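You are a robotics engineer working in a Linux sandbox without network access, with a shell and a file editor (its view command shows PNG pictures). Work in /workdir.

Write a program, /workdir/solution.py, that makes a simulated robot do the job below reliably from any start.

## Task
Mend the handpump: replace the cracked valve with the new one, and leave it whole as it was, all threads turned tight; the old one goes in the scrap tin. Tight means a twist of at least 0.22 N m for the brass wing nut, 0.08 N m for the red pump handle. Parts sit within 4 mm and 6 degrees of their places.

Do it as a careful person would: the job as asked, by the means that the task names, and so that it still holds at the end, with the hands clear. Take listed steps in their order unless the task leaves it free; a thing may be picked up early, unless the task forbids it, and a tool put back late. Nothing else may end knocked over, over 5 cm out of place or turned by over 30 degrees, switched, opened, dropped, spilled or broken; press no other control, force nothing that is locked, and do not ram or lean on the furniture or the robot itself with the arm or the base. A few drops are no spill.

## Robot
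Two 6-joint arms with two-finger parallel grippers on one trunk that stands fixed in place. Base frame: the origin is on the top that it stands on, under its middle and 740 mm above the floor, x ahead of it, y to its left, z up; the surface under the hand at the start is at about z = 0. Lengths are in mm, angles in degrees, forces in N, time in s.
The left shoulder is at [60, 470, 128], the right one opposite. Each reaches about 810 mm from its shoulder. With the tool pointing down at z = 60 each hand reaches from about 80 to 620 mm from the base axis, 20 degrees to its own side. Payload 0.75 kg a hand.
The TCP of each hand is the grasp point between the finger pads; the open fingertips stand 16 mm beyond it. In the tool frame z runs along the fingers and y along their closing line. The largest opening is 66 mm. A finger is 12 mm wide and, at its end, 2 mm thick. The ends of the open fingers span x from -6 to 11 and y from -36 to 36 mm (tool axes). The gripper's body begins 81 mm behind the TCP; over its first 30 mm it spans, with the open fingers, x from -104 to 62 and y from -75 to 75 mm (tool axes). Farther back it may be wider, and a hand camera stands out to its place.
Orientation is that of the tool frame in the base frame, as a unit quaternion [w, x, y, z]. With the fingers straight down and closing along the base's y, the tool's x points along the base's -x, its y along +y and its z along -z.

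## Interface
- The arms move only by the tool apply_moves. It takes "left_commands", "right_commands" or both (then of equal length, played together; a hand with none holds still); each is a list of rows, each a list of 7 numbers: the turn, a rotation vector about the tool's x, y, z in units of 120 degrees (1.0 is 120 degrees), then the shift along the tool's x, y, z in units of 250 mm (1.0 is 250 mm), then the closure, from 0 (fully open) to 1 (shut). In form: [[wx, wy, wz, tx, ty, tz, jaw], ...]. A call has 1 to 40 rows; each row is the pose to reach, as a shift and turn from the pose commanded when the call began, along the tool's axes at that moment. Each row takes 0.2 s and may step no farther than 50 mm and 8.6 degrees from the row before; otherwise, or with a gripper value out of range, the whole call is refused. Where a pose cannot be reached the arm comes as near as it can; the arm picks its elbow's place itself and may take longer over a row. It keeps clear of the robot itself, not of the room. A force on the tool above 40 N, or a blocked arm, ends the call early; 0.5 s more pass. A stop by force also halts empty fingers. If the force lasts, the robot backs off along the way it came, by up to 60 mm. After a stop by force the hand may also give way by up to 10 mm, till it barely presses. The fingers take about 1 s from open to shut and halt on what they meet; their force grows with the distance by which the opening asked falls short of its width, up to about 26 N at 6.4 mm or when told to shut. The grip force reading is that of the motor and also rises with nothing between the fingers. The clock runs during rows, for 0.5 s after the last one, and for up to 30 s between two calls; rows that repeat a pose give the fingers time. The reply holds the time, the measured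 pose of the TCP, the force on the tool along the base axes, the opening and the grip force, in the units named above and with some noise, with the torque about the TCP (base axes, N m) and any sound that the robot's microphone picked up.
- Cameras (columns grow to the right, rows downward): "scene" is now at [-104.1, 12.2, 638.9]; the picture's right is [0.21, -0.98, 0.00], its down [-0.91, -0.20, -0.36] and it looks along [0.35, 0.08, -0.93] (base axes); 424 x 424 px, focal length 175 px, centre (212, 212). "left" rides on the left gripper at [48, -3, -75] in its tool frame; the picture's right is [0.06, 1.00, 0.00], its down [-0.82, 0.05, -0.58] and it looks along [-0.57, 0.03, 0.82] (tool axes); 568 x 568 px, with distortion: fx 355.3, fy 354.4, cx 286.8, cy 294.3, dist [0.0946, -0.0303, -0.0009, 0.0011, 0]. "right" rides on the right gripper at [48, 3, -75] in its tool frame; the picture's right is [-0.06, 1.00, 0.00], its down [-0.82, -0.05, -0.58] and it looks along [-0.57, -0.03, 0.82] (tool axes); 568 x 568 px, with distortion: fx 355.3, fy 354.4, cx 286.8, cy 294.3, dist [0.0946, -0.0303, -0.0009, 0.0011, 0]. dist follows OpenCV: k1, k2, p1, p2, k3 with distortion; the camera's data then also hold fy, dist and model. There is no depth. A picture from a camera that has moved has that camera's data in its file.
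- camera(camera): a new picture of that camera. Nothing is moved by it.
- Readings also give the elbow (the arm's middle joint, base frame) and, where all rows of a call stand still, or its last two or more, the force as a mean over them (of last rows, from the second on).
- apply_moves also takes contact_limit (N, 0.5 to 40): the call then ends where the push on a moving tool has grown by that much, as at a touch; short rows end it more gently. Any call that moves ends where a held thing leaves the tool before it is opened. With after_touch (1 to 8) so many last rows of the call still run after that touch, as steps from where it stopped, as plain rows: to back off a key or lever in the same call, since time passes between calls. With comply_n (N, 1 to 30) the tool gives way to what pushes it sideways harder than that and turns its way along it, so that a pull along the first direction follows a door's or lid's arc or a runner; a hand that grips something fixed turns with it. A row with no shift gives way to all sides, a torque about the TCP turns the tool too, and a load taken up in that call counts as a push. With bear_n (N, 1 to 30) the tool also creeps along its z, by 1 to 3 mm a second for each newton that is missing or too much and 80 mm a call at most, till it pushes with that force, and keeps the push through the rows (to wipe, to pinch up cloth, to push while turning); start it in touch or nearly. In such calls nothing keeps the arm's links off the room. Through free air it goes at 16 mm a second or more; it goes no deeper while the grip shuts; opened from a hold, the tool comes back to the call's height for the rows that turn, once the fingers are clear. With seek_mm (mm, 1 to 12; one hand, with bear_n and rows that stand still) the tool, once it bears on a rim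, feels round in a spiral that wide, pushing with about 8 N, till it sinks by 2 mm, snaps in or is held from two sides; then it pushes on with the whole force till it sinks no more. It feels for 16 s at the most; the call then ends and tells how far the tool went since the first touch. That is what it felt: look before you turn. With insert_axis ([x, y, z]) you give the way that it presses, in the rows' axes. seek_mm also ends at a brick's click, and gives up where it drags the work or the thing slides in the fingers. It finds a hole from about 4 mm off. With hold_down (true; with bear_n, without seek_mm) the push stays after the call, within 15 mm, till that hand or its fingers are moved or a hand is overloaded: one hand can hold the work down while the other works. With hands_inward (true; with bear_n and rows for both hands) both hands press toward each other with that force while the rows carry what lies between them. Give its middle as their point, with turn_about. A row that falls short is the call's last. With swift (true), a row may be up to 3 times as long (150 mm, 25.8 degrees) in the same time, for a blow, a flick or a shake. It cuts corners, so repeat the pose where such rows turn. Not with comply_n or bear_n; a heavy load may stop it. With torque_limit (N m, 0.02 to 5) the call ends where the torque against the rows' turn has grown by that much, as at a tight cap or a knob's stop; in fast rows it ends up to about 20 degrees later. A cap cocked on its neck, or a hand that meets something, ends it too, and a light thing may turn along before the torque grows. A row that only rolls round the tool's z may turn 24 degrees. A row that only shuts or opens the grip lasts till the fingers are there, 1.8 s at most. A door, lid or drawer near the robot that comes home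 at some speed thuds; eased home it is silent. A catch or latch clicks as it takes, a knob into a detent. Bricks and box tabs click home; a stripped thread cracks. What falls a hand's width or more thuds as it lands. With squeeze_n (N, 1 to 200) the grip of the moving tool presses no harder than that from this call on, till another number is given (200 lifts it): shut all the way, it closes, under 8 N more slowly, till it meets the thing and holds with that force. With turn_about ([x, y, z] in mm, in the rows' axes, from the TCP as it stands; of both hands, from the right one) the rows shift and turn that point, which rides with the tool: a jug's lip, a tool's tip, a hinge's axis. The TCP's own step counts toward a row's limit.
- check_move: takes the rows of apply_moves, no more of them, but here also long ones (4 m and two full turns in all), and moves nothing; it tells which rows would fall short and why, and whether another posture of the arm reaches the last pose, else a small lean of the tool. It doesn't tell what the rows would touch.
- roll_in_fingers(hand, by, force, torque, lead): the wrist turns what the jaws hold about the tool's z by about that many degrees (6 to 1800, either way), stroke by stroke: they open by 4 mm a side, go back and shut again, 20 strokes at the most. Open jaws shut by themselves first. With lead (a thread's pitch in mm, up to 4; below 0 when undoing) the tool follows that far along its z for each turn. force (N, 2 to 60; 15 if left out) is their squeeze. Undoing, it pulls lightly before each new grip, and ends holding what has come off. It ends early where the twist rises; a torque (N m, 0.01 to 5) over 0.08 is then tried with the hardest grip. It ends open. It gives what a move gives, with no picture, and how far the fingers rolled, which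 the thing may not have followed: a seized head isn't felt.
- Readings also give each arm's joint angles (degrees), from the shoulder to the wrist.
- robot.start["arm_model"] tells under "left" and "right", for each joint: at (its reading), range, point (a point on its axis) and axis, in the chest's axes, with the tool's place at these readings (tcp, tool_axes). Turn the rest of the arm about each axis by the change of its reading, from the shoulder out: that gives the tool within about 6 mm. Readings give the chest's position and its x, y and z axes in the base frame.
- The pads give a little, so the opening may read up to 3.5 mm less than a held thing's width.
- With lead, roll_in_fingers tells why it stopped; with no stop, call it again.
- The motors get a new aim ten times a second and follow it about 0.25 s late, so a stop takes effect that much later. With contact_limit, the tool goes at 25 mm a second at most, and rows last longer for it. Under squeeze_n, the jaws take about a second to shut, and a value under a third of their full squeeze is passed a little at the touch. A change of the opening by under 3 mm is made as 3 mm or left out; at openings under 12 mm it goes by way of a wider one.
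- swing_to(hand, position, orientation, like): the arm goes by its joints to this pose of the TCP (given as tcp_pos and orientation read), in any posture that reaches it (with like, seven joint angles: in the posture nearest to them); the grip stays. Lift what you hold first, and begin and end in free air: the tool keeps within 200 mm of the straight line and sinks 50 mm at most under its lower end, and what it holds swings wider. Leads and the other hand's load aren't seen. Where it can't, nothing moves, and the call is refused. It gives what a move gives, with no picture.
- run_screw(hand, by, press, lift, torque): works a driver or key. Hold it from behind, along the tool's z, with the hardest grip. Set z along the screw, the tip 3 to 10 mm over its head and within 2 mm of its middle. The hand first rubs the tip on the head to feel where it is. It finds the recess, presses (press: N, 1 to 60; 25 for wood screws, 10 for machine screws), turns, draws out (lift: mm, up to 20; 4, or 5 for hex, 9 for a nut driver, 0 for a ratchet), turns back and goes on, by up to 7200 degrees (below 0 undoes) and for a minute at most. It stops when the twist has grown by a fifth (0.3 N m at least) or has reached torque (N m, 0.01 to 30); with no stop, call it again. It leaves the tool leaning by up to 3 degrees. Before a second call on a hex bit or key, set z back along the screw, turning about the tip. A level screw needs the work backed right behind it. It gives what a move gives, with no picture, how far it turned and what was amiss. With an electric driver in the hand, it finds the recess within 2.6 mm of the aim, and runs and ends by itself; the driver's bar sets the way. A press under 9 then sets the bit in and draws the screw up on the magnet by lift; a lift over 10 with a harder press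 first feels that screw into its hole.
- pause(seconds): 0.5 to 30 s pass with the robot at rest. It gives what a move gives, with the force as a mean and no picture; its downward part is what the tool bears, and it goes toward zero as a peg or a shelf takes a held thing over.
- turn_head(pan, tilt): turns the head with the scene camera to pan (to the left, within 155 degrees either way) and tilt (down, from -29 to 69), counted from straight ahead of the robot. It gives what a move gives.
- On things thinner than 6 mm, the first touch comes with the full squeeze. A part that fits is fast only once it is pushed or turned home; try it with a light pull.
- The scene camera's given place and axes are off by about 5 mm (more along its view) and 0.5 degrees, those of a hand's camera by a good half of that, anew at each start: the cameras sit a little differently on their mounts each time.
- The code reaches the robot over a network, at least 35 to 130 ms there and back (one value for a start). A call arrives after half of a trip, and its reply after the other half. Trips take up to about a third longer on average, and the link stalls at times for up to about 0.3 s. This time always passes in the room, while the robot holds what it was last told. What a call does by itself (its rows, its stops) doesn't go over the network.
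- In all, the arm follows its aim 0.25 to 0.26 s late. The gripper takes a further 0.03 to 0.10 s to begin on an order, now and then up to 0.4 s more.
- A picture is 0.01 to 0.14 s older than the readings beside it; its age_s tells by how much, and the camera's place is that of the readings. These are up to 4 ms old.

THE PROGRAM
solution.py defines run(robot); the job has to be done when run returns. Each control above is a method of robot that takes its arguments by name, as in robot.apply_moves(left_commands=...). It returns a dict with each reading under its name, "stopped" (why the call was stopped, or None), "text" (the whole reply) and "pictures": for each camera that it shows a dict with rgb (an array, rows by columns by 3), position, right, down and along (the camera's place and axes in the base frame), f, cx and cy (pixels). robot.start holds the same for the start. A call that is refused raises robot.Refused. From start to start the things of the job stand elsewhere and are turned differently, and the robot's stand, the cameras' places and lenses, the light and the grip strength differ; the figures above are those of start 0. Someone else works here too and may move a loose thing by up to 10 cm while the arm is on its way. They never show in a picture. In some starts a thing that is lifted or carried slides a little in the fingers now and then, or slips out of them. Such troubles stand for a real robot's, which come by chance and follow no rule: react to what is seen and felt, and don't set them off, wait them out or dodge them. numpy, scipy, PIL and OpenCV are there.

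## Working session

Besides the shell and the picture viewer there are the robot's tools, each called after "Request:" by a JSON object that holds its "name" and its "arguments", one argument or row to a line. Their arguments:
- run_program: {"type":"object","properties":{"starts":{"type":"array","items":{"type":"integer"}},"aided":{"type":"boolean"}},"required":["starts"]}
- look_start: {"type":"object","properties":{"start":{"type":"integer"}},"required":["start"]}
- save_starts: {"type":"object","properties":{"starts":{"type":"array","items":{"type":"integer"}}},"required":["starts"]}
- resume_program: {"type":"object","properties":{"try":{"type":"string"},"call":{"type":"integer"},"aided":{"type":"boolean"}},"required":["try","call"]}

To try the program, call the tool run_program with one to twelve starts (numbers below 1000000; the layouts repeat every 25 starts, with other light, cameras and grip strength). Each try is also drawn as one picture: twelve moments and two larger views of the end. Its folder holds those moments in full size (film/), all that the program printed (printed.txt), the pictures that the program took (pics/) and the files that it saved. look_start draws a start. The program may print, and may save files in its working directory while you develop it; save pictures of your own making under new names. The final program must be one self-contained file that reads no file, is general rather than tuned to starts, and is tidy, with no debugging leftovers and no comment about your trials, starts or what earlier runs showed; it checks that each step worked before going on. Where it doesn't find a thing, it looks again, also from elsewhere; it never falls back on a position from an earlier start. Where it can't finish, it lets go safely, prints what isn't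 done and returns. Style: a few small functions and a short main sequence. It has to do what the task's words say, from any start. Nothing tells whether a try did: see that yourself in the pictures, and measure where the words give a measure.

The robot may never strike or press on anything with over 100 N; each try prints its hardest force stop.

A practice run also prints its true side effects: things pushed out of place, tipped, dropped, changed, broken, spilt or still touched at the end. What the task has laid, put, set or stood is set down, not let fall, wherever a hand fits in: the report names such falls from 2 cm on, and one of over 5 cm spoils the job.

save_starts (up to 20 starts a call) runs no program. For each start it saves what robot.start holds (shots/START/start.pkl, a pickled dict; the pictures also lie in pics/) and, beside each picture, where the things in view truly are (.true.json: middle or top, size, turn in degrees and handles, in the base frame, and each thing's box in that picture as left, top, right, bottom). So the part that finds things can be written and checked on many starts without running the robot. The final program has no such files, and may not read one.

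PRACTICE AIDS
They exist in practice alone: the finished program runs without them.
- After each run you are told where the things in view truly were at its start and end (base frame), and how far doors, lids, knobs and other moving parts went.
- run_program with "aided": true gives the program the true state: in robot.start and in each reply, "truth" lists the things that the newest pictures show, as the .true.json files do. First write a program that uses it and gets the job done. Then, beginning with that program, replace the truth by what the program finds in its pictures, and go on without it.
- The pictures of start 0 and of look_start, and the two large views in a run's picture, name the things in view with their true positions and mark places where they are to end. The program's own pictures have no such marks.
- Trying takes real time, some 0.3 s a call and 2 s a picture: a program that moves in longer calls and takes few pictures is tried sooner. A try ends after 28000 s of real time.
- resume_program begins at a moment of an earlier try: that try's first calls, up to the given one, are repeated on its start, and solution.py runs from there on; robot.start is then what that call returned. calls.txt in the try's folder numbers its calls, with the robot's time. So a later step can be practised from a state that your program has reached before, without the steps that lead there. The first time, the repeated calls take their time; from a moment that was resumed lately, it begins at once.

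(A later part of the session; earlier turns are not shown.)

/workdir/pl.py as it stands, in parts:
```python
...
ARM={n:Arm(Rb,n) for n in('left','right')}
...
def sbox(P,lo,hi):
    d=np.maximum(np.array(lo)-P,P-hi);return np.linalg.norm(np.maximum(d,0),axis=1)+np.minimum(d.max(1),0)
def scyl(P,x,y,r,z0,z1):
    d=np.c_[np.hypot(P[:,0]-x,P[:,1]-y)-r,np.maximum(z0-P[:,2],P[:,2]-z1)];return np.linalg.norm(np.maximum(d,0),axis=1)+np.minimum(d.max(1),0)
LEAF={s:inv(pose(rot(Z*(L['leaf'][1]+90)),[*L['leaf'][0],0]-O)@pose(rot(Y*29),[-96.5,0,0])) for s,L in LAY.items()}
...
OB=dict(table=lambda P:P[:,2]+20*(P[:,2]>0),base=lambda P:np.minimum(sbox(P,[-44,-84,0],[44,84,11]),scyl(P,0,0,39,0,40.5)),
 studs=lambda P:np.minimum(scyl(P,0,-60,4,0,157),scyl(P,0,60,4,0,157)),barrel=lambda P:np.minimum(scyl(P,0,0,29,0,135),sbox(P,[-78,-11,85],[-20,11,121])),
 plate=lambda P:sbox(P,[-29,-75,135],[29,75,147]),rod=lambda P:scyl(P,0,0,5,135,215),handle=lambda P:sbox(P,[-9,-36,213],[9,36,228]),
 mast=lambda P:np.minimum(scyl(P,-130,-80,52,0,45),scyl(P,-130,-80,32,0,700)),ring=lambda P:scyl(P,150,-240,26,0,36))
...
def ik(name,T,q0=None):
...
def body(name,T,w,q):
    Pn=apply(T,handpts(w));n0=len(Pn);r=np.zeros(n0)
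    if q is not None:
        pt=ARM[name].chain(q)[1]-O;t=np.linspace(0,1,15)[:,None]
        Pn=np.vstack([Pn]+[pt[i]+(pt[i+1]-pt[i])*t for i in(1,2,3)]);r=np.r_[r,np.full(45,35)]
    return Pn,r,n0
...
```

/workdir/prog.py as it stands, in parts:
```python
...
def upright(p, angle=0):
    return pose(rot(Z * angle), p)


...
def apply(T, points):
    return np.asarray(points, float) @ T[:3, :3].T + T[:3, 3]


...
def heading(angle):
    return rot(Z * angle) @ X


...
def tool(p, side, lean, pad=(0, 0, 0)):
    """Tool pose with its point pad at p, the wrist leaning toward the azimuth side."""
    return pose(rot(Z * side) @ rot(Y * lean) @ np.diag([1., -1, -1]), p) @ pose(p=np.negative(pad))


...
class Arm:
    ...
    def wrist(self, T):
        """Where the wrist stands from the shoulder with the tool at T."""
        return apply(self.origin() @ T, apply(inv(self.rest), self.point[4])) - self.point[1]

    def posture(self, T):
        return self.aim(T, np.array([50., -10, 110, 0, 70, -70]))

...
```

```bash
cd /workdir; cat src/c_pictures.py; cat lg dr ed.py; cat ev.py
```

```text
# ---------------------------------------------------------------- pictures

# Hue, its spread, and the least and most saturation.
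HUES = {"green": (135, 42, .2, 1), "red": (0, 12, .45, 1), "brass": (34, 21, .5, 1), "orange": (24, 13, .5, 1),
        "patina": (120, 35, .13, .45), "wood": (40, 18, .22, .5), "steel": (0, 181, 0, .15)}
NEAR, FAR = (20, 12, 8), (45, 30, 20, 12, 8)  # how many pixels off a fit looks for a colour's edge, step by step


def balance(rgb):
    """Channel gains that give the wooden top, which fills much of this picture, its own colour."""
    hue, purity, value = cv2.split(cv2.cvtColor(rgb.astype(np.float32), cv2.COLOR_RGB2HSV))
    wood = rgb[(hue > 15) & (hue < 75) & (purity > .1) & (purity < .45) & (value > np.median(value))]
    return np.float32([1.12, 1.01, .8] / np.median(wood / wood.mean(1, keepdims=True), 0))


class Picture:
    def __init__(self, data, place, in_front, gains):
        self.place, self.in_front = place, in_front
        self.focus, self.centre = np.array([data["f"], data["fy"]]), np.array([data["cx"], data["cy"]])
        self.dist = np.array(data["dist"], float)
        self.smooth = cv2.GaussianBlur(data["rgb"].astype(np.float32) * gains, (0, 0), .7)
        hue, purity, value = cv2.split(cv2.cvtColor(self.smooth + 3, cv2.COLOR_RGB2HSV))
        masks = {name: (np.abs(wrap(hue - h)) < spread) & (least <= purity) & (purity <= most)
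                 for name, (h, spread, least, most) in HUES.items()}
        for name in ("steel", "wood"):
            masks[name] &= value > .35 * np.median(value)
        self.masks = {name: cv2.GaussianBlur(np.float32(mask), (0, 0), 1.5) for name, mask in masks.items()}

    def pixels(self, T, points):
        """Where the points of a thing at pose T show."""
        p = apply(inv(self.place) @ T, points)
        x, y = np.moveaxis(p[..., :2] / np.maximum(p[..., 2:], 1), -1, 0)
        k1, k2, p1, p2, k3 = self.dist
        r = np.minimum(x * x + y * y, 1.8)
        g = 1 + r * (k1 + r * (k2 + r * k3))
        return np.stack([x * g + 2 * p1 * x * y + p2 * (r + 2 * x * x),
                         y * g + 2 * p2 * x * y + p1 * (r + 2 * y * y)], -1) * self.focus + self.centre

    def blobs(self, colour, height, least, most):
        """Where patches of a colour lie if they are at this height; least and most bound their area in mm²."""
        _, _, stats, middles = cv2.connectedComponentsWithStats(np.uint8(self.masks[colour] > .5))
        K = np.array([[self.focus[0], 0, self.centre[0]], [0, self.focus[1], self.centre[1]], [0, 0, 1]])
        rays = np.c_[cv2.undistortPoints(middles[:, None], K, self.dist)[:, 0], np.ones(len(middles))] @ self.place[:3, :3].T
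        depth = (height - self.place[2, 3]) / rays[:, 2]
        area = stats[:, 4] * (depth / self.focus[0]) ** 2
        return [self.place[:3, 3] + rays[i] * depth[i] for i in np.argsort(-area)
                if i and 0 < depth[i] < 800 and least < area[i] < most]

    def has(self, colour, T, points):
        return cv2.remap(self.masks[colour], np.float32([self.pixels(T, points)]), None, cv2.INTER_LINEAR)[0]

    def cover(self, T, shape):
        """How many more pixels of a shape at pose T have its own colours than not."""
        lead = 0
        for colour in {solid.colour for solid in shape} - {""}:
            inside = np.zeros(self.masks[colour].shape, np.uint8)
            for solid in shape:
                if solid.colour == colour:
                    cv2.fillConvexPoly(inside, cv2.convexHull(np.int32(self.pixels(T, solid.points).clip(-999, 1999).round())), 1)
            lead += cv2.countNonZero(inside) * (2 * cv2.mean(self.masks[colour], inside)[0] - 1)
        return lead

    def shows(self, T, points, others=()):
        """Which points lie in the picture with none of the (pose, shape) others before them."""
        at = self.pixels(T, points)
        seen = ((at > 4) & (at < len(self.smooth) - 5)).all(1)
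        for place, shape in [*self.in_front, *others]:
            eye, there = apply(inv(place), self.place[:3, 3]), apply(inv(place) @ T, points)
            for solid in shape:
                seen[seen] = ~solid.hides(eye, there[seen])
        return seen

    def outline(self, T, shape, others, step=4):
        """Points on a shape's visible edges, their outward normals in the picture and the colour inside."""
        eye, points, normals, colours = apply(inv(T), self.place[:3, 3]), [], [], []
        for solid in shape:
            front = solid.faces @ np.r_[eye, 1] > 0
            rim = front[:, 0] != front[:, 1]
            use = rim | front[:, 0] & solid.sharp
            ends, at = solid.ends[use], self.pixels(T, solid.ends[use])
            length = np.cumsum(np.r_[0, np.linalg.norm(at[:, 1] - at[:, 0], axis=1).clip(1e-3, 600)])
            i, part = np.divmod(np.interp(np.arange(step / 2, length[-1], step), length, range(len(length))), 1)
            i = i.astype(int)
            along = ends[i, 1] - ends[i, 0]
            p = ends[i, 0] + along * part[:, None]
            normal = (self.pixels(T, p + along * .01) - self.pixels(T, p))[:, ::-1] * [1, -1]
            outward = (normal * (self.pixels(T, p) - self.pixels(T, solid.points.mean(0)))).sum(1)
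            points.append(p)
            normals.append(normal * (np.sign(outward) / (np.linalg.norm(normal, axis=1) + 1e-12))[:, None])
            colours.append(np.where(rim[use][i], solid.colour, ""))
        points, normals, colours = map(np.concatenate, (points, normals, colours))
        seen = self.shows(T, points, [(T, shape), *others])
        return points[seen], normals[seen], colours[seen]

    def edges(self, at, normals, reach, colours=None):
        """How far along each normal the picture has an edge (given colours: where that colour ends)."""
        steps = np.arange(-reach - 1, reach + 1.1, .5 if colours is None else 1)
        line = at[:, None] + normals[:, None] * steps[:, None]

        def sample(image, rows):
            return sum(cv2.remap(image, np.float32(line + k * normals[:, None, ::-1] * [1, -1])[rows], None,
                                 cv2.INTER_LINEAR, borderMode=cv2.BORDER_REPLICATE) for k in (-1.5, 0, 1.5)) / 3

        if colours is None:
            profile = sample(self.smooth, slice(None))
            slope = np.linalg.norm(profile[:, 2:] - profile[:, :-2], axis=2)
        else:
            slope = np.zeros((len(at), len(steps) - 2))
            for colour in set(colours) - {""}:
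                profile = sample(self.masks[colour], colours == colour)
                slope[colours == colour] = 25 * (profile[:, :-2] - profile[:, 2:]).clip(0)
        before, middle, after, steps = slope[:, :-2], slope[:, 1:-1], slope[:, 2:], steps[2:-2]
        peak = middle * (middle >= after) * (middle > before)
        best = np.arange(len(at)), np.argmax(np.sqrt(peak) * np.exp(-.75 * (steps / reach) ** 2), 1)
        fine = (before - after)[best] / np.minimum((before + after - 2 * middle)[best], -1e-6) / 2
        return np.where(peak[best] > 4, steps[best[1]] + fine * (steps[1] - steps[0]), np.nan)

    def fit(self, T, shape, doubt, others=(), rough=()):
        """Lay a shape on its edges, starting at pose T, which may be off by doubt (a nudge or its covariance).

        Gives the pose, the share of the shape's edges that were found, and the covariance that they alone leave."""
        start, prior = T, np.linalg.inv(doubt if np.ndim(doubt) == 2 else np.diag(np.square(doubt)))
        for i, reach in enumerate([*rough, 6, 4, 3, 2, 2]):
            points, normals, colours = self.outline(T, shape, others)
            if len(points) < 10:
                return start, 0, None
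            at, step = self.pixels(T, points), np.zeros(6)
            miss = np.nan_to_num(self.edges(at, normals, reach, colours if i < len(rough) else None), nan=1e3)
            J = np.stack([((self.pixels(T @ nudge(e), points) - at) * normals).sum(1) * 1e3 for e in np.eye(6) * 1e-3], 1)
            for k in range(6):
                weight = 1 / (1 + ((miss - J @ step) / (reach / min(k + 1, 4))) ** 2) ** 2 / (2 + reach ** 2 / 4)
                firm = J.T @ (J * weight[:, None])
                step = np.linalg.solve(firm + prior, J.T @ (weight * miss) - prior @ gap(start, T))
            T = T @ nudge(step)
        return T, (np.abs(miss - J @ step) < 1).sum() / max(len(miss), 30), np.linalg.inv(firm + 1e-6 * np.eye(6))

    def spot(self, guesses, shape, doubt, others=(), rough=NEAR):
        """The best fit that starts from one of the guesses that lie best on the shape's colours."""
        best = sorted(guesses, key=lambda T: -self.cover(T, shape))[:3] if len(guesses) > 3 else guesses
        return max((self.fit(T, shape, doubt, others, r) for T in best for r in ((), rough)),
                   key=lambda found: found[1], default=(HOME, 0, None))


#!/bin/bash
# lg run start pattern [cut] [from-checkpoint] [to-checkpoint]
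awk -v a="CHECKPOINT $5\$" -v b="CHECKPOINT $6\$" -v all="$5" 'all==""||$0~a{f=1} $0~b{exit} f' runs/$(printf %03d $1)_start$2/log.txt | grep -E "$3|Error" | grep -v '^ *raise\|^  File' | sed -E 's/TRUE\[/T[/; s/ +/ /g; s/\[ /[/g; s/ tilt / t/g; s/^ //; s/; the commanded pose is now the measured one//; s/ wing nut/ nut/; s/stopped in row//; s/\(the readings are from after th[a-z]*//; s/ M\[[^]]*\]( w[0-9.]+\/0\.[0-9])/\1/' | cut -c1-${4:-190}
#!/bin/bash
# dr "starts A" "starts B"
(timeout 560 python3 dry.py $1 > v/tp1.txt 2>&1 & timeout 560 python3 dry.py $2 > v/tp2.txt 2>&1 ; wait; cat v/tp1.txt v/tp2.txt | grep -v "take.*nut\|take barrel\|take cracked valve left\|nut | piston\|scrap tin -\?0 \|valve | base -3" | sed -E 's/ yaw [-0-9.]+ tilt [0-9.]+//; s/p\[[^]]*\]//; s/ +/ /g; s/ wing//' | cut -c1-110| awk '{ if ($1==p && $1+0==$1) printf "; %s", $0; else printf "\n%s", $0; p=$1}' | sed -E 's/; [0-9]+ /; /g; s/place //g; s/ [04]\.\]\)//g; s/side //g; s/lean //g; s/\(\[ ?/@/g; s/cracked valve/old/g; s/new valve/new/g; s/\. /,/g' | cut -c1-330)
def sub(f,a,b,n=1):
    f='/workdir/src/'+[x for x in __import__('os').listdir('/workdir/src') if x.startswith(f)][0]
    s=open(f).read();assert s.count(a)>=1,(f,a);assert n==0 or s.count(a)==1,('many',a);open(f,'w').write(s.replace(a,b))
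# events of a run: failed sightings, troubles, sounds
import sys,re,glob
for f in sorted(glob.glob('/workdir/runs/%03d_start*/log.txt'%int(sys.argv[1])),key=lambda f:int(re.search(r'start(\d+)',f)[1])):
    if sys.argv[2:] and re.search(r'start(\d+)',f)[1] not in sys.argv[2:]: continue
    print('==',f.split('/')[-2]);ck=None;last=None;n=0
    for l in open(f):
        if 'CHECKPOINT' in l: ck=l.split()[-1]
        m=re.search(r' see (.*?) ([\d.]+) \[',l)
        if (m and float(m[2])<=.5) or re.search('TROUBLE|SOUND|Error|relay|found',l):
            l=re.sub(r' +',' ',l).replace('TRUE[','T[').replace(' wing nut',' nut').strip()
            if m: l=re.sub(r'\[[^]]*\] ','',l,count=1)
            l=re.sub(r' M\[.*?\]','',l)
            key=re.sub(r'[-\d. ]+','',l)
            if key!=last and n<14: print(' ck',ck,l[:150]);n+=1
            last=key
```

```bash
cd /workdir; cat st.py; cat t_w.py; python3 st.py 31 21 13 16 | tail -32 | cut -c1-170
```

```text
# strokes digest: st.py run start from_ck to_ck
import sys,re
r,s=int(sys.argv[1]),sys.argv[2];on=False;line='';gapv=None;see=None;T=''
num=r'(-?[\d.]+)'
def ty(l):
    m=re.search(r'yaw (\S+) tilt (\S+) z \[(\S+),',l.split('TRUE')[-1]);return '%s/%s%s'%(m[1][:-2],m[3][:-2],'t'+m[2] if m[2]!='0' else '') if m else ''
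def mz(l): return re.search(r'M\[.*, (\S+)\] w',l)[1]
out=[]
for l in open('runs/%03d_start%s/log.txt'%(r,s)):
    if 'CHECKPOINT' in l:
        c=l.split()[-1]
        if c==sys.argv[3]: on=True
        if c==sys.argv[4]: break
    if not on: continue
    t=l.split()[0] if l.strip() else ''
    if ' gap ' in l: gapv=float(l.split()[-1])
    elif ' see ' in l and 'nut' in l: see=re.search(r'yaw (\S+)',l)[1]
    elif ' grip ' in l and 'nut' in l: out.append('%s %s gap%.1f seen%.0f T%s side%s w%s '%(t.split('.')[0],l.split()[3][0],gapv or 0,float(see),ty(l),re.search(r'side (\S+)',l)[1],re.search(r' w([\d.]+)/',l)[1]))
    elif 'STOP' in l and out: out[-1]+='STOP(%s s%s M%s T%s) '%('tq' if 'torque' in l or 'twist' in l else l.split('STOP')[1][18:40],re.search(r'side (\S+)',l)[1],mz(l),ty(l))
    elif '  tighten' in l: out[-1]+='%.0f:%.0f,'%(100*float(mz(l)),float(ty(l).split('/')[0])) if 'D' in sys.argv else '%.0f,'%(100*float(mz(l)))
    elif ' turned ' in l: out[-1]+=' ->s%s M%s w%s'%(re.search(r'side (\S+)',l)[1],mz(l),re.search(r' w([\d.]+)/',l)[1])
    elif re.search('STEP|TROUBLE|CHECKP|GAVE|on stud',l): out.append(re.sub(r' +',' ',l.strip())[:90])
a=[int(x) for x in sys.argv[5:] if x!='D']
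print('\n'.join(x[:230] for x in (out[a[0]:a[1] if a[1:] else None] if a else out)))
from pl import *
def cl(name,side,lean,tip,w=52,z=147):
    y=60 if name=='left' else -60
    T=tool([0,y,z+15.5],side,lean,(3,0,8)) if tip else tool([0,y,z+10.5],side,lean,(3.5,0,11))
    q,m=ik(name,T)
    if q is None: return 'x'
    Pn,r,n0=body(name,T,w,q);own=Pn[:n0]
    hub=np.minimum(OB['rod'](own),scyl(own,0,0,9,201,214)).min()
    h=[OB['handle'](apply(upright([0,0,0],a),own)).min() for a in(-25,0,25)]
    lf=min((sbox(apply(LEAF[s],Pn),[0,-210,0],[40,210,303])-r).min() for s in LEAF)
    return 'rod%3.0f h%3.0f%3.0f%3.0f pl%2.0f lf%3.0f q%3.0f/%3.0f'%(hub,*h,OB['plate'](own).min(),lf,q[0],q[4])
for name,sides in(('left',(-20,-10,2,50,95,102)),('right',(-86,-80,-30,8,20,30))):
    for side in sides:
        print(name[0],'%4d'%side,' | '.join(cl(name,side,lean,(name=='right')==(side>-40) ) for lean in(48,56,62,68)))
2347 l gap0.4 seen-152 T26/147 side28 w16.8  ->s2 M0.23 w15.7
2361 l gap0.4 seen-154 T25/147 side26 w16.8  ->s2 M0.22 w15.7
2376 l gap0.4 seen-157 T24/147 side23 w16.8  ->s2 M0.15 w15.7
2392 l gap0.4 seen-155 T24/147 side25 w16.8  ->s2 M0.15 w15.7
2410 l gap0.4 seen-158 T23/147 side22 w16.8  ->s95 M-0.07 w15.7
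2430 r gap0.2 seen-6 T174/147 side-7 w16.8 STOP(tq s-30 M-0.17 T174/147) 22,40,44,55, ->s-36 M0.41 w16.1
2440.3 c1820 TROUBLE the left wing nut does not come tight p[ 0.6 250.3 301.4] side 46 lea
2456 l gap0.3 seen-109 T71/147 side71 w16.8 STOP(tq s46 M-0.06 T68/147) 13,19,13,20,20,18,22,18,17,20,18,15,17,20,25,22,23,22,18,25,22,23,23,20,21,22,24,20,24,24,24,27,22
2500 l gap0.4 seen-159 T22/147 side21 w16.8  ->s2 M0.15 w15.7
2515 l gap0.4 seen-160 T22/147 side20 w16.8  ->s2 M0.12 w15.7
2530 l gap0.4 seen-157 T22/147 side23 w16.8  ->s2 M0.1 w16.4
2545 l gap0.6 seen-167 T14/147 side14 w16.8  ->s3 M0.08 w16.4
2562 l gap0.6 seen-167 T14/147 side13 w16.8  ->s96 M-0.05 w15.7
2584 r gap0.3 seen-9 T172/147 side-8 w16.8 STOP(tq s-32 M-0.08 T172/147) -1,40,44,51, ->s-34 M0.15 w16.1
2594.3 c1941 TROUBLE the left wing nut does not come tight p[ 1. 248.1 298.3] side 47 lean
2611 l gap0.3 seen-108 T71/147 side72 w16.8 STOP(tq s25 M-0.15 T49/147) 7,25,27,25,24,26,24,28,29,26,31,32,28,32,30,32,33,32,32,28, ->s-3 M0.28 w15.7
2647 l gap0.5 seen-157 T22/147 side23 w16.8  ->s2 M0.13 w15.7
2661 l gap0.5 seen-159 T22/147 side20 w16.8  ->s1 M0.12 w15.7
2676 l gap0.4 seen-158 T21/147 side23 w16.8  ->s3 M0.06 w15.7
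2691 l gap0.4 seen-160 T21/147 side20 w16.8  ->s1 M0.01 w16.1
2710 l gap0.5 seen-160 T19/147 side20 w16.8  ->s96 M-0.05 w15.7
2734 r gap0.2 seen-10 T171/147 side-10 w16.8 STOP(tq s-31 M-0.09 T171/147) 10,28,30,47,51, ->s-37 M0.13 w16.1
2744.2 c2054 TROUBLE the left wing nut does not come tight p[ 0.3 250.9 302.7] side 48 lea
2760 l gap0.3 seen-110 T71/147 side70 w16.8 STOP(tq s42 M-0.23 T65/147) 13,21,15,16,22,26,24,20,19,18,21,18,26,23,21,27,23,26,26,28,24,24,23,25,29,25,28,29,32,32,27, ->s-
2802 l gap0.5 seen-160 T21/147 side20 w16.8  ->s2 M0.08 w15.7
2816 l gap0.4 seen-158 T21/147 side22 w16.8  ->s3 M0.09 w15.7
2831 l gap0.4 seen-158 T21/147 side22 w16.8  ->s2 M0.0 w15.7
2846 l gap0.5 seen-160 T21/147 side20 w16.8  ->s2 M0.08 w15.7
2863 l gap0.5 seen-161 T21/147 side19 w16.8  ->s95 M-0.07 w15.7
2884 r gap0.2 seen-11 T170/147 side-11 w16.8 STOP(tq s-33 M-0.21 T170/147) 11,29,25,38,61, ->s-39 M0.42 w16.1
2894.5 c2172 TROUBLE the left wing nut does not come tight p[ 1.8 251.2 302. ] side 46 lea
2894.5 c2172 GAVE UP Traceback (most recent call last):
```

```bash
cd /workdir; cat dry.py; cat pl.py | head -40
```

```text
# kinematic dry run of prog.run over layouts: python3 dry.py starts... 
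import re,sys,inspect,collections
from pl import *
import prog
S0=dict(s=0,bench=None,want=0,worst={},move={})
def quat(R):
    v=np.radians(rotvec(R));a=np.linalg.norm(v);return [np.cos(a/2),*(v/a*np.sin(a/2))]
def where():
    n=[f.function for f in inspect.stack(0)][::-1];n=[x for x in n if x not in('<module>','run','send','follow','move','where','audit','main','settle','<genexpr>','<lambda>','call')];return '/'.join(n[-3:])
def audit(arm,G,q):
    T=inv(arm.origin())@G;s=S0['s'];Pn,r,n0=body(arm.name,T,arm.get('grip_width'),q);b=S0['bench'];d={}
    own=Pn[:n0];extra=apply(T@arm.held,np.vstack([x.dots for x in arm.load.shape])[::5]) if arm.load else np.zeros((0,3))
    if arm.load and arm.load.name=='piston': extra=np.vstack([extra,apply(T@arm.held@upright(Z*24,-25),PLATE[0].dots)])
    A=np.vstack([Pn,extra]);R=np.r_[r,np.zeros(len(extra))]
    d['leaf']=(sbox(apply(LEAF[s],A),[0,-210,0],[40,210,303])-R).min()
    for k in('mast','ring'): d[k]=(OB[k](A)-R).min()
    d['bases']=min(scyl(np.vstack([own,extra]),-70,y,90,0,90).min() for y in(390,-550))
    free=arm.load is not None and np.hypot(*((T@arm.held)[:2,3]-(arm.load.seat if arm.load.seat is not None else HOME)[:2,3]))>3
    B=A if free else Pn;RB=R if free else r
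    if not(S0.get('nutwork')): d['studs']=(OB['studs'](B)-RB).min()
    d['base']=(OB['base'](B)-RB).min()
    for p in (b.parts if b else []):
        if p is arm.load or (p.name=='piston' and any(a.load is b.plate for a in S0['arms'])) or p is S0.get('target') or p.pose is None or any(a.load is p for a in S0['arms']): continue
        Q=apply(inv(p.pose),B);near=np.linalg.norm(Q[:,:2],axis=1)<160
        if near.any(): d[p.name]=min(((Q[near]@so.planes[:,:3].T+so.planes[:,3]).max(1)-RB[near]).min() for so in p.shape)
    for a in S0['arms']:
        if a is not arm:
            o,ro,_=body(a.name,a.here(),66,a.joints());from scipy.spatial import cKDTree
            dd,i=cKDTree(o[::3]).query(Pn[::3]);d['other']=(dd-ro[::3][i]-r[::3]).min()
    d['limit']=np.minimum(q-LIM[:,0],LIM[:,1]-q).min()*3+5
    k=min(d,key=d.get);tag=arm.name[0]+' '+where()+' '+(arm.load.name if arm.load else S0['target'].name if S0.get('target') else '')
    if d[k]<S0['worst'].get((tag,k),(LIMIT,))[0]: S0['worst'][tag,k]=(d[k],s,T[:3,3].round().astype(int).tolist(),np.round(q).astype(int).tolist() if k=='limit' else '')
def send(arm,poses,**o):
    q=arm.joints();n=arm.name+'_';Arm.reply=dict(Arm.reply)
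    for i,G in enumerate(poses):
        g=gap(arm.command,G);assert np.linalg.norm(g[:3])<8.6 and np.linalg.norm(g[3:])<50
        arm.command=G;q=arm.solve(G,q);S0['rows']+=1
        if np.abs(gap(G,arm.chain(q)[2])).max()>1: S0.get('un')==where() or S0.update(un=where()) or print('unreachable',S0['s'],where(),(G[:3,3]-O).round())
        if np.linalg.norm(g)>1.5: audit(arm,G,q)
    arm.reply[n+'tcp_pos']=G[:3,3];arm.reply[n+'orientation']=quat(G[:3,:3]);arm.reply[n+'joint angles']=np.insert(q,2,0)
    arm.reply[n+'grip_width']=S0['want'] if arm.jaw==1 and not arm.load else arm.get('grip_width') if arm.jaw==1 else 66*(1-arm.jaw)
Arm.send=send;Arm.may_go=Arm.reaches;Arm.SOFT=np.zeros(6)
def fol(arm,path,**o):
    q=arm.joints();poses=[arm.command]
    for T in path:
        q=arm.aim(T,q);q[0]=min(q[0],arm.WAIST+1);poses+=between(poses[-1],arm.chain(q)[2],45,8.5)
    send(arm,poses[1:])
Arm.follow=fol;Arm.settle=lambda *a,**k:None
class Pic:
    def shows(s,T,p,o=()): return 1
    def has(s,c,T,p):
        p=apply(T,p)+Z*2;return 1.*((OB['ring'](p)>0)&(sbox(apply(pose(rot(Y*29))@LEAF[S0['s']],p),[0,-210,-9],[250,210,303])>0))
Arm.picture=lambda a:Pic();Arm.learn=lambda *a,**k:True
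def patch(name,f): setattr(prog,name,f)
_init=Arm.__init__
def init(a,*x): _init(a,*x);a.pump=pose(p=O);S0['arms'].append(a)
Rb.Refused=ZeroDivisionError
Arm.__init__=init
_b=Bench.__init__
def binit(b,*x): _b(b,*x);S0['bench']=b
_chart=prog.chart
def chart(b,ps):
    if S0['s'] in(0,10,13,2,21,3,5,9):
        import dv;ps=[dv.pic(30,S0['s'],n) for n in [*range(9,15),*range(21,26)]]
    _chart(b,ps);c=b.leaflet.points;true=apply(inv(LEAF[S0['s']]),[[0,-210,0],[0,210,0]])
    if 'LF' in prog.os.environ: print(S0['s'],[(c[np.linalg.norm(c-t,axis=1).argmin()]-t)[:2].round().tolist() for t in true],len(b.clutter))
patch('chart',chart)
Bench.__init__=binit
patch('find_pump',lambda a:a.look([160,60,130]-O,50,10,380))
def spot(p,bench,part):
    L=LAY[S0['s']]
    if part.name=='new valve' and part.pose is part.seat: part.pose=upright([*S0['move'].get('valve',L['valve'][0]),0]-O)
    if part.name=='scrap tin' and part.pose is part.seat: t=L['tin'] or LAY[0]['tin'];part.pose=upright([*t[0],0]-O,t[1])
    return True
patch('recognise',spot)
def see_nut(arm,nut):
    nut.pose=upright([*nut.seat[:2,3],nut.pose[2,3]],yaw(nut.pose));nut.gap=nut.pose[2,3]-147;return True
patch('see_nut',see_nut)
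patch('locate',lambda p,part,T,*a,**k:T.copy())
patch('comes_off',lambda arm:(arm.here()@arm.held)[2,3]>154.5)
_c=prog.close_on
def close_on(arm,part,hold,*a):
    S0['want']=hold.width;r=_c(arm,part,hold,*a)
    if part.name=='piston': arm.held=min((inv(handle_hold(s).pose) for s in(90,-90)),key=lambda h:np.linalg.norm(gap(h,arm.held)))
    return r
patch('close_on',close_on)
def wrapf(name,key,val):
    f=getattr(prog,name,None)
    def call(*a,**k):
        old=S0.get(key);S0[key]=val(a)
        try: return f(*a,**k)
        finally: S0[key]=old
    if f: patch(name,call)
wrapf('take','target',lambda a:a[2]);wrapf('set_down','target',lambda a:a[0].load);wrapf('square_handle','target',lambda a:a[1].piston)
for n in('remove_nut','fit_nut','tighten'): wrapf(n,'nutwork',lambda a:1);wrapf(n,'target',lambda a:a[1].nuts[a[0].name])
def lower(arm,most):
    T=arm.here()@arm.held;s=arm.load.seat;floor=(154.4 if 'nut' in arm.load.name else s[2,3]) if np.hypot(*(T[:2,3]-s[:2,3]))<5 else 0
    arm.move(shift(arm.here(),Z*(floor-T[2,3])));return arm.here()@arm.held
patch('lower',lower);patch('checkpoint',lambda *a:None)
def comes_tight(arm,angle):
    turn_nut(arm,angle,8);return (arm.here()@arm.held)[2,3]<147.1
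patch('comes_tight',comes_tight)
LIMIT=int(prog.os.environ.get("LIM",12))
if 'V' in prog.os.environ: patch('note',lambda *a:print(S0['s'],*[('%.0f'%x if isinstance(x,float) else x) for x in a]) if a[0] in('take','place','TROUBLE') and re.search(prog.os.environ['V'],str(a[1])) else None)
if __name__=='__main__':
    for s in map(int,sys.argv[1:]):
        S0.update(s=s,bench=None,arms=[],rows=0,back=0);prog.START=s if 'K' in prog.os.environ else 99
        try: prog._run(Rb);print(s,'rows',S0['rows'])
        except Trouble as t: print(s,'TROUBLE',t,[f.name for f in traceback.extract_tb(t.__traceback__)][-4:],[S(a) for a in S0['arms']])
    for (tag,k),v in S0['worst'].items(): print(tag,'|',k,'%.0f'%v[0],'s%d'%v[1],*v[2:])
# offline planner on the new code, pump frame
from prog import *
import prog,pickle
prog.LOG[0]=open('/dev/null','w')
LAY={k:v for k,v in pickle.load(open('/workdir/v/layouts.pkl','rb')).items() if k<25}
O=np.array([130,80,0.])
class Rb: start=pickle.load(open('/workdir/shots/0/start.pkl','rb'))
ARM={n:Arm(Rb,n) for n in('left','right')}
for a in ARM.values(): a.pump=pose(p=O)
LIM=np.array([[-66,76],[-104,70],[2,178],[-175,175],[-105,126],[-175,175.]])
def boxpts(lo,hi,st=7):
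    g=np.stack(np.meshgrid(*[np.linspace(a,b,max(2,int((b-a)/st)+2)) for a,b in zip(lo,hi)]),-1).reshape(-1,3)
    return g[((g==lo)|(g==hi)).any(1)]
_H={}
def handpts(w):
    w=round(w)
    if w not in _H:
        F=[]
        for z in np.arange(16,-75,-3.):
            hx=np.interp(z,[-75,-50,-6,16],[30,30,13,5]);cx=np.interp(z,[-50,16],[0,3.5]);inner=w/2+(16-z)*.04;outer=w/2+np.interp(z,[-75,-52,16],[29,29,2])
            F+=[[cx+a*hx,s*y,z] for a in(-1,-.5,0,.5,1) for s in(-1,1) for y in(inner,outer)]
        _H[w]=np.vstack([F,boxpts([-22,-75,-105],[22,75,-74]),boxpts([35,-20,-100],[62,20,-73]),boxpts([-104,-35,-150],[-40,35,-93],12),boxpts([-40,-35,-240],[40,35,-105],12)])
    return _H[w]
def sbox(P,lo,hi):
    d=np.maximum(np.array(lo)-P,P-hi);return np.linalg.norm(np.maximum(d,0),axis=1)+np.minimum(d.max(1),0)
def scyl(P,x,y,r,z0,z1):
    d=np.c_[np.hypot(P[:,0]-x,P[:,1]-y)-r,np.maximum(z0-P[:,2],P[:,2]-z1)];return np.linalg.norm(np.maximum(d,0),axis=1)+np.minimum(d.max(1),0)
LEAF={s:inv(pose(rot(Z*(L['leaf'][1]+90)),[*L['leaf'][0],0]-O)@pose(rot(Y*29),[-96.5,0,0])) for s,L in LAY.items()}
TIN={s:inv(upright([*L['tin'][0],0]-O,L['tin'][1])) for s,L in LAY.items() if L['tin']}
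OB=dict(table=lambda P:P[:,2]+20*(P[:,2]>0),base=lambda P:np.minimum(sbox(P,[-44,-84,0],[44,84,11]),scyl(P,0,0,39,0,40.5)),
 studs=lambda P:np.minimum(scyl(P,0,-60,4,0,157),scyl(P,0,60,4,0,157)),barrel=lambda P:np.minimum(scyl(P,0,0,29,0,135),sbox(P,[-78,-11,85],[-20,11,121])),
 plate=lambda P:sbox(P,[-29,-75,135],[29,75,147]),rod=lambda P:scyl(P,0,0,5,135,215),handle=lambda P:sbox(P,[-9,-36,213],[9,36,228]),
 mast=lambda P:np.minimum(scyl(P,-130,-80,52,0,45),scyl(P,-130,-80,32,0,700)),ring=lambda P:scyl(P,150,-240,26,0,36))
TOP=('handle','rod','plate');BARE=TOP+('barrel',)
def ik(name,T,q0=None):
    A=ARM[name];G=A.origin()@T;w=G[:3,3]-200*G[:3,2];best=None
    q1=np.degrees(np.arctan2(A.point[0][1]-w[1],w[0]-60))
    for q4,q5 in ((0,90),(50,50),(-50,50)) if q0 is None else [(0,0)]:
        q=A.solve(G,np.array([q1,0,100,q4,q5,0.]) if q0 is None else q0)
        if q0 is None: q[3:]=(q[3:]+180)%360-180
```

```bash
cd /workdir; cat > t_w2.py <<'E'
from pl import *
def cl(name,T,w):
    q,m=ik(name,T)
    if q is None: return 'x'
    Pn,r,n0=body(name,T,w,q);own=Pn[:n0]
    hub=np.minimum(OB['rod'](own),scyl(own,0,0,9,201,214)).min()
    h=[OB['handle'](apply(upright([0,0,0],a),own)).min() for a in(-10,0,10)]
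    lf=min((sbox(apply(LEAF[s],Pn),[0,-210,0],[40,210,303])-r).min() for s in LEAF)
    return 'rod%3.0f h%3.0f%3.0f%3.0f pl%2.0f lf%3.0f q%s r%d'%(hub,*h,OB['plate'](own).min(),lf,np.round(q).astype(int).tolist(),np.linalg.norm(ARM[name].wrist(T)))
tip=lambda y,s,l=48:tool([0,y,162.5],s,l,(3,0,8))
hub=lambda y,s,l=48:tool([0,y,157.5],s,l,(3.5,0,11))
flat=lambda y,s,l:tool(np.array([0,y,147+13.3])-17.5*heading(s),s,l,(8.5,0,16))
for s in(2,-10,-17,-22,-28): print('L hub',s,cl('left',hub(60,s),17),'|',cl('left',hub(60,s),52)[:20])
for s in(95,100,104): print('L tip',s,cl('left',tip(60,s),52))
for s in(8,12,16,20): print('R tip',s,cl('right',tip(-60,s),46),'|',cl('right',tip(-60,s),52)[:20])
for l in(62,68,74):
  for s in(-50,-84,-90,-96,-102): print('R flat',l,s,cl('right',flat(-60,s,l),3))
for l in(56,62,68):
  for s in(-90,-96,-102): print('R hub',l,s,cl('right',hub(-60,s,l),17))
E
python3 t_w2.py; tail -22 pl.py
```

```text
L hub 2 rod 25 h 14  9  5 pl 3 lf 13 q[55, 11, 101, 39, 97, -128] r430 | rod 12 h 12  9  4 pl
L hub -10 rod 18 h  7  3 -1 pl 3 lf 13 q[58, 15, 94, 35, 104, -134] r454 | rod  3 h  2  1 -1 pl
L hub -17 rod 15 h  3 -1 -4 pl 3 lf 14 q[60, 18, 90, 32, 108, -137] r467 | rod -1 h -4 -4 -4 pl
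L hub -22 rod 13 h -0 -3 -6 pl 3 lf 25 q[61, 20, 88, 30, 110, -140] r475 | rod -2 h -7 -7 -7 pl
L hub -28 rod  8 h -4 -7 -7 pl 3 lf 32 q[63, 21, 85, 28, 113, -143] r484 | rod -6 h -4 -4 -7 pl
L tip 95 rod 50 h 38 39 41 pl 6 lf 91 q[72, -28, 141, 26, 22, -33] r256
L tip 100 rod 47 h 36 37 40 pl 6 lf 93 q[76, -29, 141, 8, 19, -10] r255
L tip 104 rod 46 h 34 36 39 pl 6 lf 93 q[80, -29, 141, -8, 19, 10] r255
R tip 8 rod  6 h -2  0  2 pl 6 lf 25 q[67, 46, 42, 44, 114, -111] r583 | rod  3 h -1 -0  1 pl
R tip 12 rod  4 h -4 -2 -1 pl 6 lf 24 q[67, 49, 36, 44, 119, -111] r592 | rod  1 h -4 -3 -2 pl
R tip 16 rod  2 h -6 -5 -4 pl 6 lf 23 q[68, 54, 27, 45, 124, -110] r600 | rod -0 h -7 -6 -5 pl
R tip 20 x | x
R flat 62 -50 rod 37 h 20 20 23 pl13 lf 66 q[64, 15, 102, 72, 58, -105] r426
R flat 62 -84 rod 33 h 29 29 28 pl13 lf115 q[-105, -131, 118, -161, 106, -5] r362
R flat 62 -90 rod 33 h 28 29 28 pl13 lf124 q[-102, -131, 119, -169, 106, -3] r357
R flat 62 -96 rod 33 h 28 29 29 pl13 lf128 q[-279, 2, 119, 140, 4, -141] r355
R flat 62 -102 rod 33 h 28 27 28 pl13 lf127 q[-276, 2, 119, -122, 6, 125] r355
R flat 68 -50 rod 38 h 25 25 27 pl13 lf 63 q[62, 16, 104, 80, 60, -113] r416
R flat 68 -84 rod 34 h 32 32 32 pl13 lf117 q[-106, -135, 122, -159, 99, -5] r345
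R flat 68 -90 rod 34 h 32 33 32 pl13 lf126 q[-103, -135, 123, -168, 100, -3] r340
R flat 68 -96 rod 34 h 32 32 32 pl13 lf128 q[-279, 3, 123, 167, 14, -169] r338
R flat 68 -102 rod 34 h 32 31 32 pl13 lf127 q[-276, 3, 123, -158, 15, 161] r338
R flat 74 -50 rod 38 h 29 29 31 pl12 lf 60 q[61, 17, 107, 88, 64, -121] r407
R flat 74 -84 rod 35 h 36 35 35 pl12 lf117 q[74, 5, 125, 135, 31, -145] r331
R flat 74 -90 rod 35 h 35 36 35 pl12 lf127 q[-283, 4, 126, 151, 27, -158] r325
R flat 74 -96 rod 35 h 35 35 36 pl12 lf128 q[-279, 4, 127, 172, 25, -174] r323
R flat 74 -102 rod 34 h 35 34 35 pl12 lf127 q[-276, 4, 127, -166, 25, 169] r323
R hub 56 -90 rod 49 h 44 44 44 pl 4 lf124 q[-102, -129, 119, -169, 114, -3] r357
R hub 56 -96 rod 48 h 43 43 44 pl 4 lf124 q[-99, -130, 119, -177, 114, -1] r355
R hub 56 -102 rod 47 h 42 42 43 pl 4 lf124 q[-276, 1, 119, -49, 7, 52] r355
R hub 62 -90 rod 49 h 47 47 47 pl 4 lf123 q[-103, -134, 123, -168, 108, -2] r339
R hub 62 -96 rod 48 h 46 46 47 pl 4 lf124 q[-279, 0, 124, 153, 7, -155] r337
R hub 62 -102 rod 47 h 46 45 46 pl 4 lf124 q[-276, 1, 123, -137, 8, 140] r337
R hub 68 -90 rod 49 h 50 50 50 pl 4 lf123 q[-103, -138, 127, -167, 101, -3] r323
R hub 68 -96 rod 48 h 49 49 50 pl 4 lf123 q[-280, 1, 127, 169, 17, -170] r321
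R hub 68 -102 rod 47 h 48 48 49 pl 4 lf124 q[-276, 1, 127, -160, 17, 163] r321
        e=np.abs(gap(G,A.chain(q)[2])).max();m=np.minimum(q-LIM[:,0],LIM[:,1]-q).min()
        if e<.5 and (best is None or (m>0)+(q[4]>0)*.5>best[0]): best=((m>0)+(q[4]>0)*.5,q,m)
        if best and best[0]==1.5: break
    return best[1:] if best else (None,-99)
def body(name,T,w,q):
    Pn=apply(T,handpts(w));n0=len(Pn);r=np.zeros(n0)
    if q is not None:
        pt=ARM[name].chain(q)[1]-O;t=np.linspace(0,1,15)[:,None]
        Pn=np.vstack([Pn]+[pt[i]+(pt[i+1]-pt[i])*t for i in(1,2,3)]);r=np.r_[r,np.full(45,35)]
    return Pn,r,n0
def check(name,T,w,skip=(),starts=range(25),q0=None,extra={}):
    q,m=ik(name,T,q0);Pn,r,n0=body(name,T,w,q)
    d={k:(f(Pn)-r).min() for k,f in {**OB,**extra}.items() if k not in skip}
    d['bases']=min(scyl(Pn[:n0],-70,y,100,0,90).min() for y in(390,-550))
    lf=[(sbox(apply(LEAF[s],Pn),[0,-210,0],[40,210,303])-r).min() for s in starts];d['leaf%d'%list(starts)[np.argmin(lf)]]=min(lf)
    low=Pn[:n0][Pn[:n0,2]<70]
    if len(low) and 'tin' not in skip: d['tin']=min([sbox(apply(TIN[s],low),[-60,-60,0],[60,60,30]).min() for s in starts if s in TIN] or [99])
    return q,m,d
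def show(tag,name,T,w,n=3,**k):
    q,m,d=check(name,T,w,**k)
    print(tag,name[0],None if q is None else np.round(q).astype(int).tolist(),'m%.0f'%m,' '.join('%s %.0f'%kv for kv in sorted(d.items(),key=lambda kv:kv[1])[:n]))
    return q
```

```bash
cd /workdir; for s in 3 17; do python3 st.py 31 $s t0 zz | grep "w3[0-9].*STOP" | cut -c1-200; done; for s in 10 2 1 4 23 21; do python3 st.py 31 $s 11 zz | grep "w3[0-9].*STOP" | cut -c1-200| head -4; done; cat > t_w3.py <<'E'
from pl import *
tip=lambda y,s,l=48:tool([0,y,162.5],s,l,(3,0,8))
flat=lambda y,s,l:tool(np.array([0,y,147+13.3])-17.5*heading(s),s,l,(8.5,0,16))
R=ARM['right']
for s in(-78,-80,-82,-84,-86): print(s,R.posture(tip(-60,s)).round(),[R.posture(flat(-60,s,l)).round() for l in(66,72)])
E
python3 t_w3.py
```

```text
975 r gap1.3 seen102 T-74/147 side8 w38.6 STOP(tq s-4 M-0.32 T-81/147) 12,-12,2,6,5,0,1,-4,-2,4,-9,-5, ->s-22 M-0.11 w33.1
1766 l gap0.5 seen-179 T2/147 side92 w38.9 STOP(tq s18 M0.03 T-73/147) 20,24,24,32,25,31,35,36,35,39,35,39,39,42, ->s-1 M0.42 w38.9
499 l gap0.8 seen-175 T5/147 side94 w38.9 STOP(tq s20 M-0.03 T-70/147) 2,19,18,24,26,31,32,33,30,34,33,35,35,36,38,38, ->s-1 M0.38 w38.9
1588 l gap0.8 seen5 T3/147 side94 w38.9 STOP(tq s17 M-0.28 T-74/147) 14,23,23,25,34,32,33,36,41,53, ->s5 M0.1 w38.9
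2035 r gap1.2 seen99 T-79/147 side8 w38.8 STOP(tq s-26 M-0.07 T-113/147) 7,29,25,28,27,27,31,32,34,36,42,44,41,42,39,46,45,36,35,29,12,17,12,6,3,1,-3,-7,-9,-14,-13,-21, ->s-74 M-0.28 w33.6
2082 r gap0.1 seen48 T-135/147 side-42 w38.8 STOP(tq s-44 M-0.37 T-135/147) 5,38,41,46,44,39,38,32,28,27,26,22,-17,2,-6,-1,-4,-9,-13,-15,-23, ->s-75 M-0.27 w33.6
2113 r gap0.2 seen46 T-135/147 side-44 w38.8 STOP(tq s-45 M-0.32 T-135/147) 14,42,43,-17,14,12,22,21,21,19,25,22,19,19,22,20,21,-11,6, ->s-74 M0.11 w33.4
2146 r gap0.2 seen46 T-136/147 side-44 w38.8 STOP(tq s-45 M-0.36 T-136/147) 37,41,47,45,43,35,34,32,26,24,20,18,10,12,-18,-4,-9,-11,-18,-20,-28, ->s-77 M-0.21 w33.6
2038 r gap1.1 seen100 T-79/147 side8 w38.7 STOP(tq s-34 M-0.06 T-120/147) 31,27,31,29,28,33,33,44,39,39,41,41,37,34,31,26,23,19,18,7,4,5,-6,-15,-15,-17,-20,-27,STOP((right hand): the held s-76 M0.01 T
2084 r gap1.2 seen77 T-105/147 side-14 w38.9 STOP(tq s-18 M-0.04 T-110/147) 3,15,25,22,14,23,24,26,30,27,32,33,32,33,34,39,34,38,35,34,40,41,47,42,33,24,23,22,20,16,14,13,4,3,-10,-14,-17,-24,-29, ->s-
2133 r gap0.3 seen46 T-135/147 side-43 w38.7 STOP(tq s-45 M-0.34 T-135/147) 14,36,41,47,45,49, ->s-52 M0.12 w38.7
2155 r gap0.2 seen44 T-137/147 side-46 w38.7 STOP(tq s-48 M-0.35 T-137/147) 26,40,43,47,40,37,35,35,28,25,23,-14,5,3,-2,-7,-9,-10,-13,-20,-30, ->s-79 M-0.32 w33.4
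2130 l gap0.3 seen9 T-170/148 side95 w38.6 STOP(tq s55 M-0.05 T150/148) 7,23,19,23,17,21,23,22,19,23,21,20,21,18,19,23,23,21,23,14,22,22,20,19,21,27,21,14,26,20,18,19,22,17,19,17,17,22,19,19, ->s-4 M0
2420 l gap0.1 seen-172 T12/147 side95 w38.6 STOP(tq s94 M-0.12 T11/147) 1,10,15,-33,-3,-2,-9,-13,-4,-14,-24,-21,STOP((left hand): the held  s75 M-0.02 T48/147)  ->s75 M-0.02 w15.6
2399 l gap0.1 seen-176 T4/148 side94 w38.8 STOP(tq s22 M-0.21 T-66/147) -8,18,23,23,25,19,20,27,21,24,30,20,24,24,26,35,34,36, ->s-3 M0.36 w38.8
-78 [ 73.   4. 109.  45.  30. -61.] [array([  71.,    5.,  119.,  102.,   28., -117.]), array([  71.,    6.,  122.,  117.,   34., -133.])]
-80 [ 74.   4. 110.  43.  28. -57.] [array([  72.,    4.,  119.,  105.,   26., -118.]), array([  72.,    6.,  123.,  121.,   32., -135.])]
-82 [ 75.   3. 110.  41.  27. -53.] [array([  73.,    4.,  120.,  108.,   24., -120.]), array([  73.,    5.,  123.,  126.,   30., -138.])]
-84 [ 76.   3. 111.  38.  25. -49.] [array([  74.,    4.,  120.,  112.,   21., -123.]), array([  74.,    5.,  124.,  130.,   28., -141.])]
-86 [ 77.   3. 111.  34.  23. -44.] [array([  75.,    3.,  121.,  117.,   19., -126.]), array([  75.,    4.,  124.,  136.,   27., -145.])]
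```

```bash
cd /workdir; grep -h " grip .*nut 38" runs/031_start*/log.txt | head -0; for s in 0 1 2 3 4 5 9 10 13 17 21 23; do echo -n "$s:$(grep -h ' grip .*nut 38' runs/031_start$s/log.txt | grep -oE 'w3[0-9.]+/[0-9.]+' | head -2 | tr '\n' ' ') "; done; echo; ./lg 31 9 "take|place|STOP|TROUBLE|GAVE|found|CHECK" 230 b1 b3 | head -40
```

```text
0:w38.8/26.1 w38.8/25.6  1:w38.7/32.8 w38.7/32.3  2:w38.8/33.4 w38.8/32.6  3:w38.9/33.1 w38.9/32.9  4:w38.9/33.3 w38.9/33.1  5:w38.7/33.1 w38.7/33.1  9:w38.8/32.6 w38.8/32.6  10:w38.8/33.0 w38.8/33.0  13:w38.8/30.2 w38.8/29.9  17:w38.9/32.6 w38.9/33.1  21:w38.8/32.5 w38.8/33.2  23:w38.8/29.7 w38.8/29.8  
936.6 c663 CHECKPOINT b1
936.6 c665 take barrel left -20.26 137 p[160.8 -168.3 37.4] side 131 lean 46
956.8 c676 place barrel -6.00 ([215. -130. 29.] yaw 150.0 t90.0) p[252.3 -151.4 37.5] side 150 lean 45
983.3 c698 take barrel right 2.54 26 p[259.8 -158.4 35.2] side -31 lean 45
1004.2 c708 place barrel 12.00 ([215. -130. 0.] yaw 60.0 t0.0) p[209.8 -125. 49.4] side 135 lean 45
1025.2 c761 TROUBLE no hand can get at the barrel p[0.1 250.8 306.6] side 57 lean 10 F[0.8, -0.5, -0.7] w65.7/0.1
1048.7 c764 take barrel left 19.42 0 p[218.7 -135. 100.1] side 113 lean 21
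1083.4 c788 found barrel ([110.7 -105.8 -0.5] yaw 61.3 t0.0) T[barrel [97, -128, 50] yaw -29.0 t0 z [0.0, 100.0]]
1083.4 c788 CHECKPOINT b2
1083.4 c789 take barrel left 20.53 0 p[110.8 -106.2 99.2] side 116 lean 21
1109.5 c807 STOP left hand out of reach, approached as far as the arm can p[98.2 -98.8 105.6] side 110 lean 51 F[1.8, -3.0, -6.0] M[0.18, 0.0, 0.01] w57.4/32.8 T[barrel [89, -134, 62] yaw -32.0 t16 z [-1.0, 126.0]]
1117.2 c812 found barrel ([115. -152.9 28.7] yaw 111.1 t90.0) T[barrel [110, -208, 22] yaw 21.0 t90 z [-20.0, 65.0]]
```

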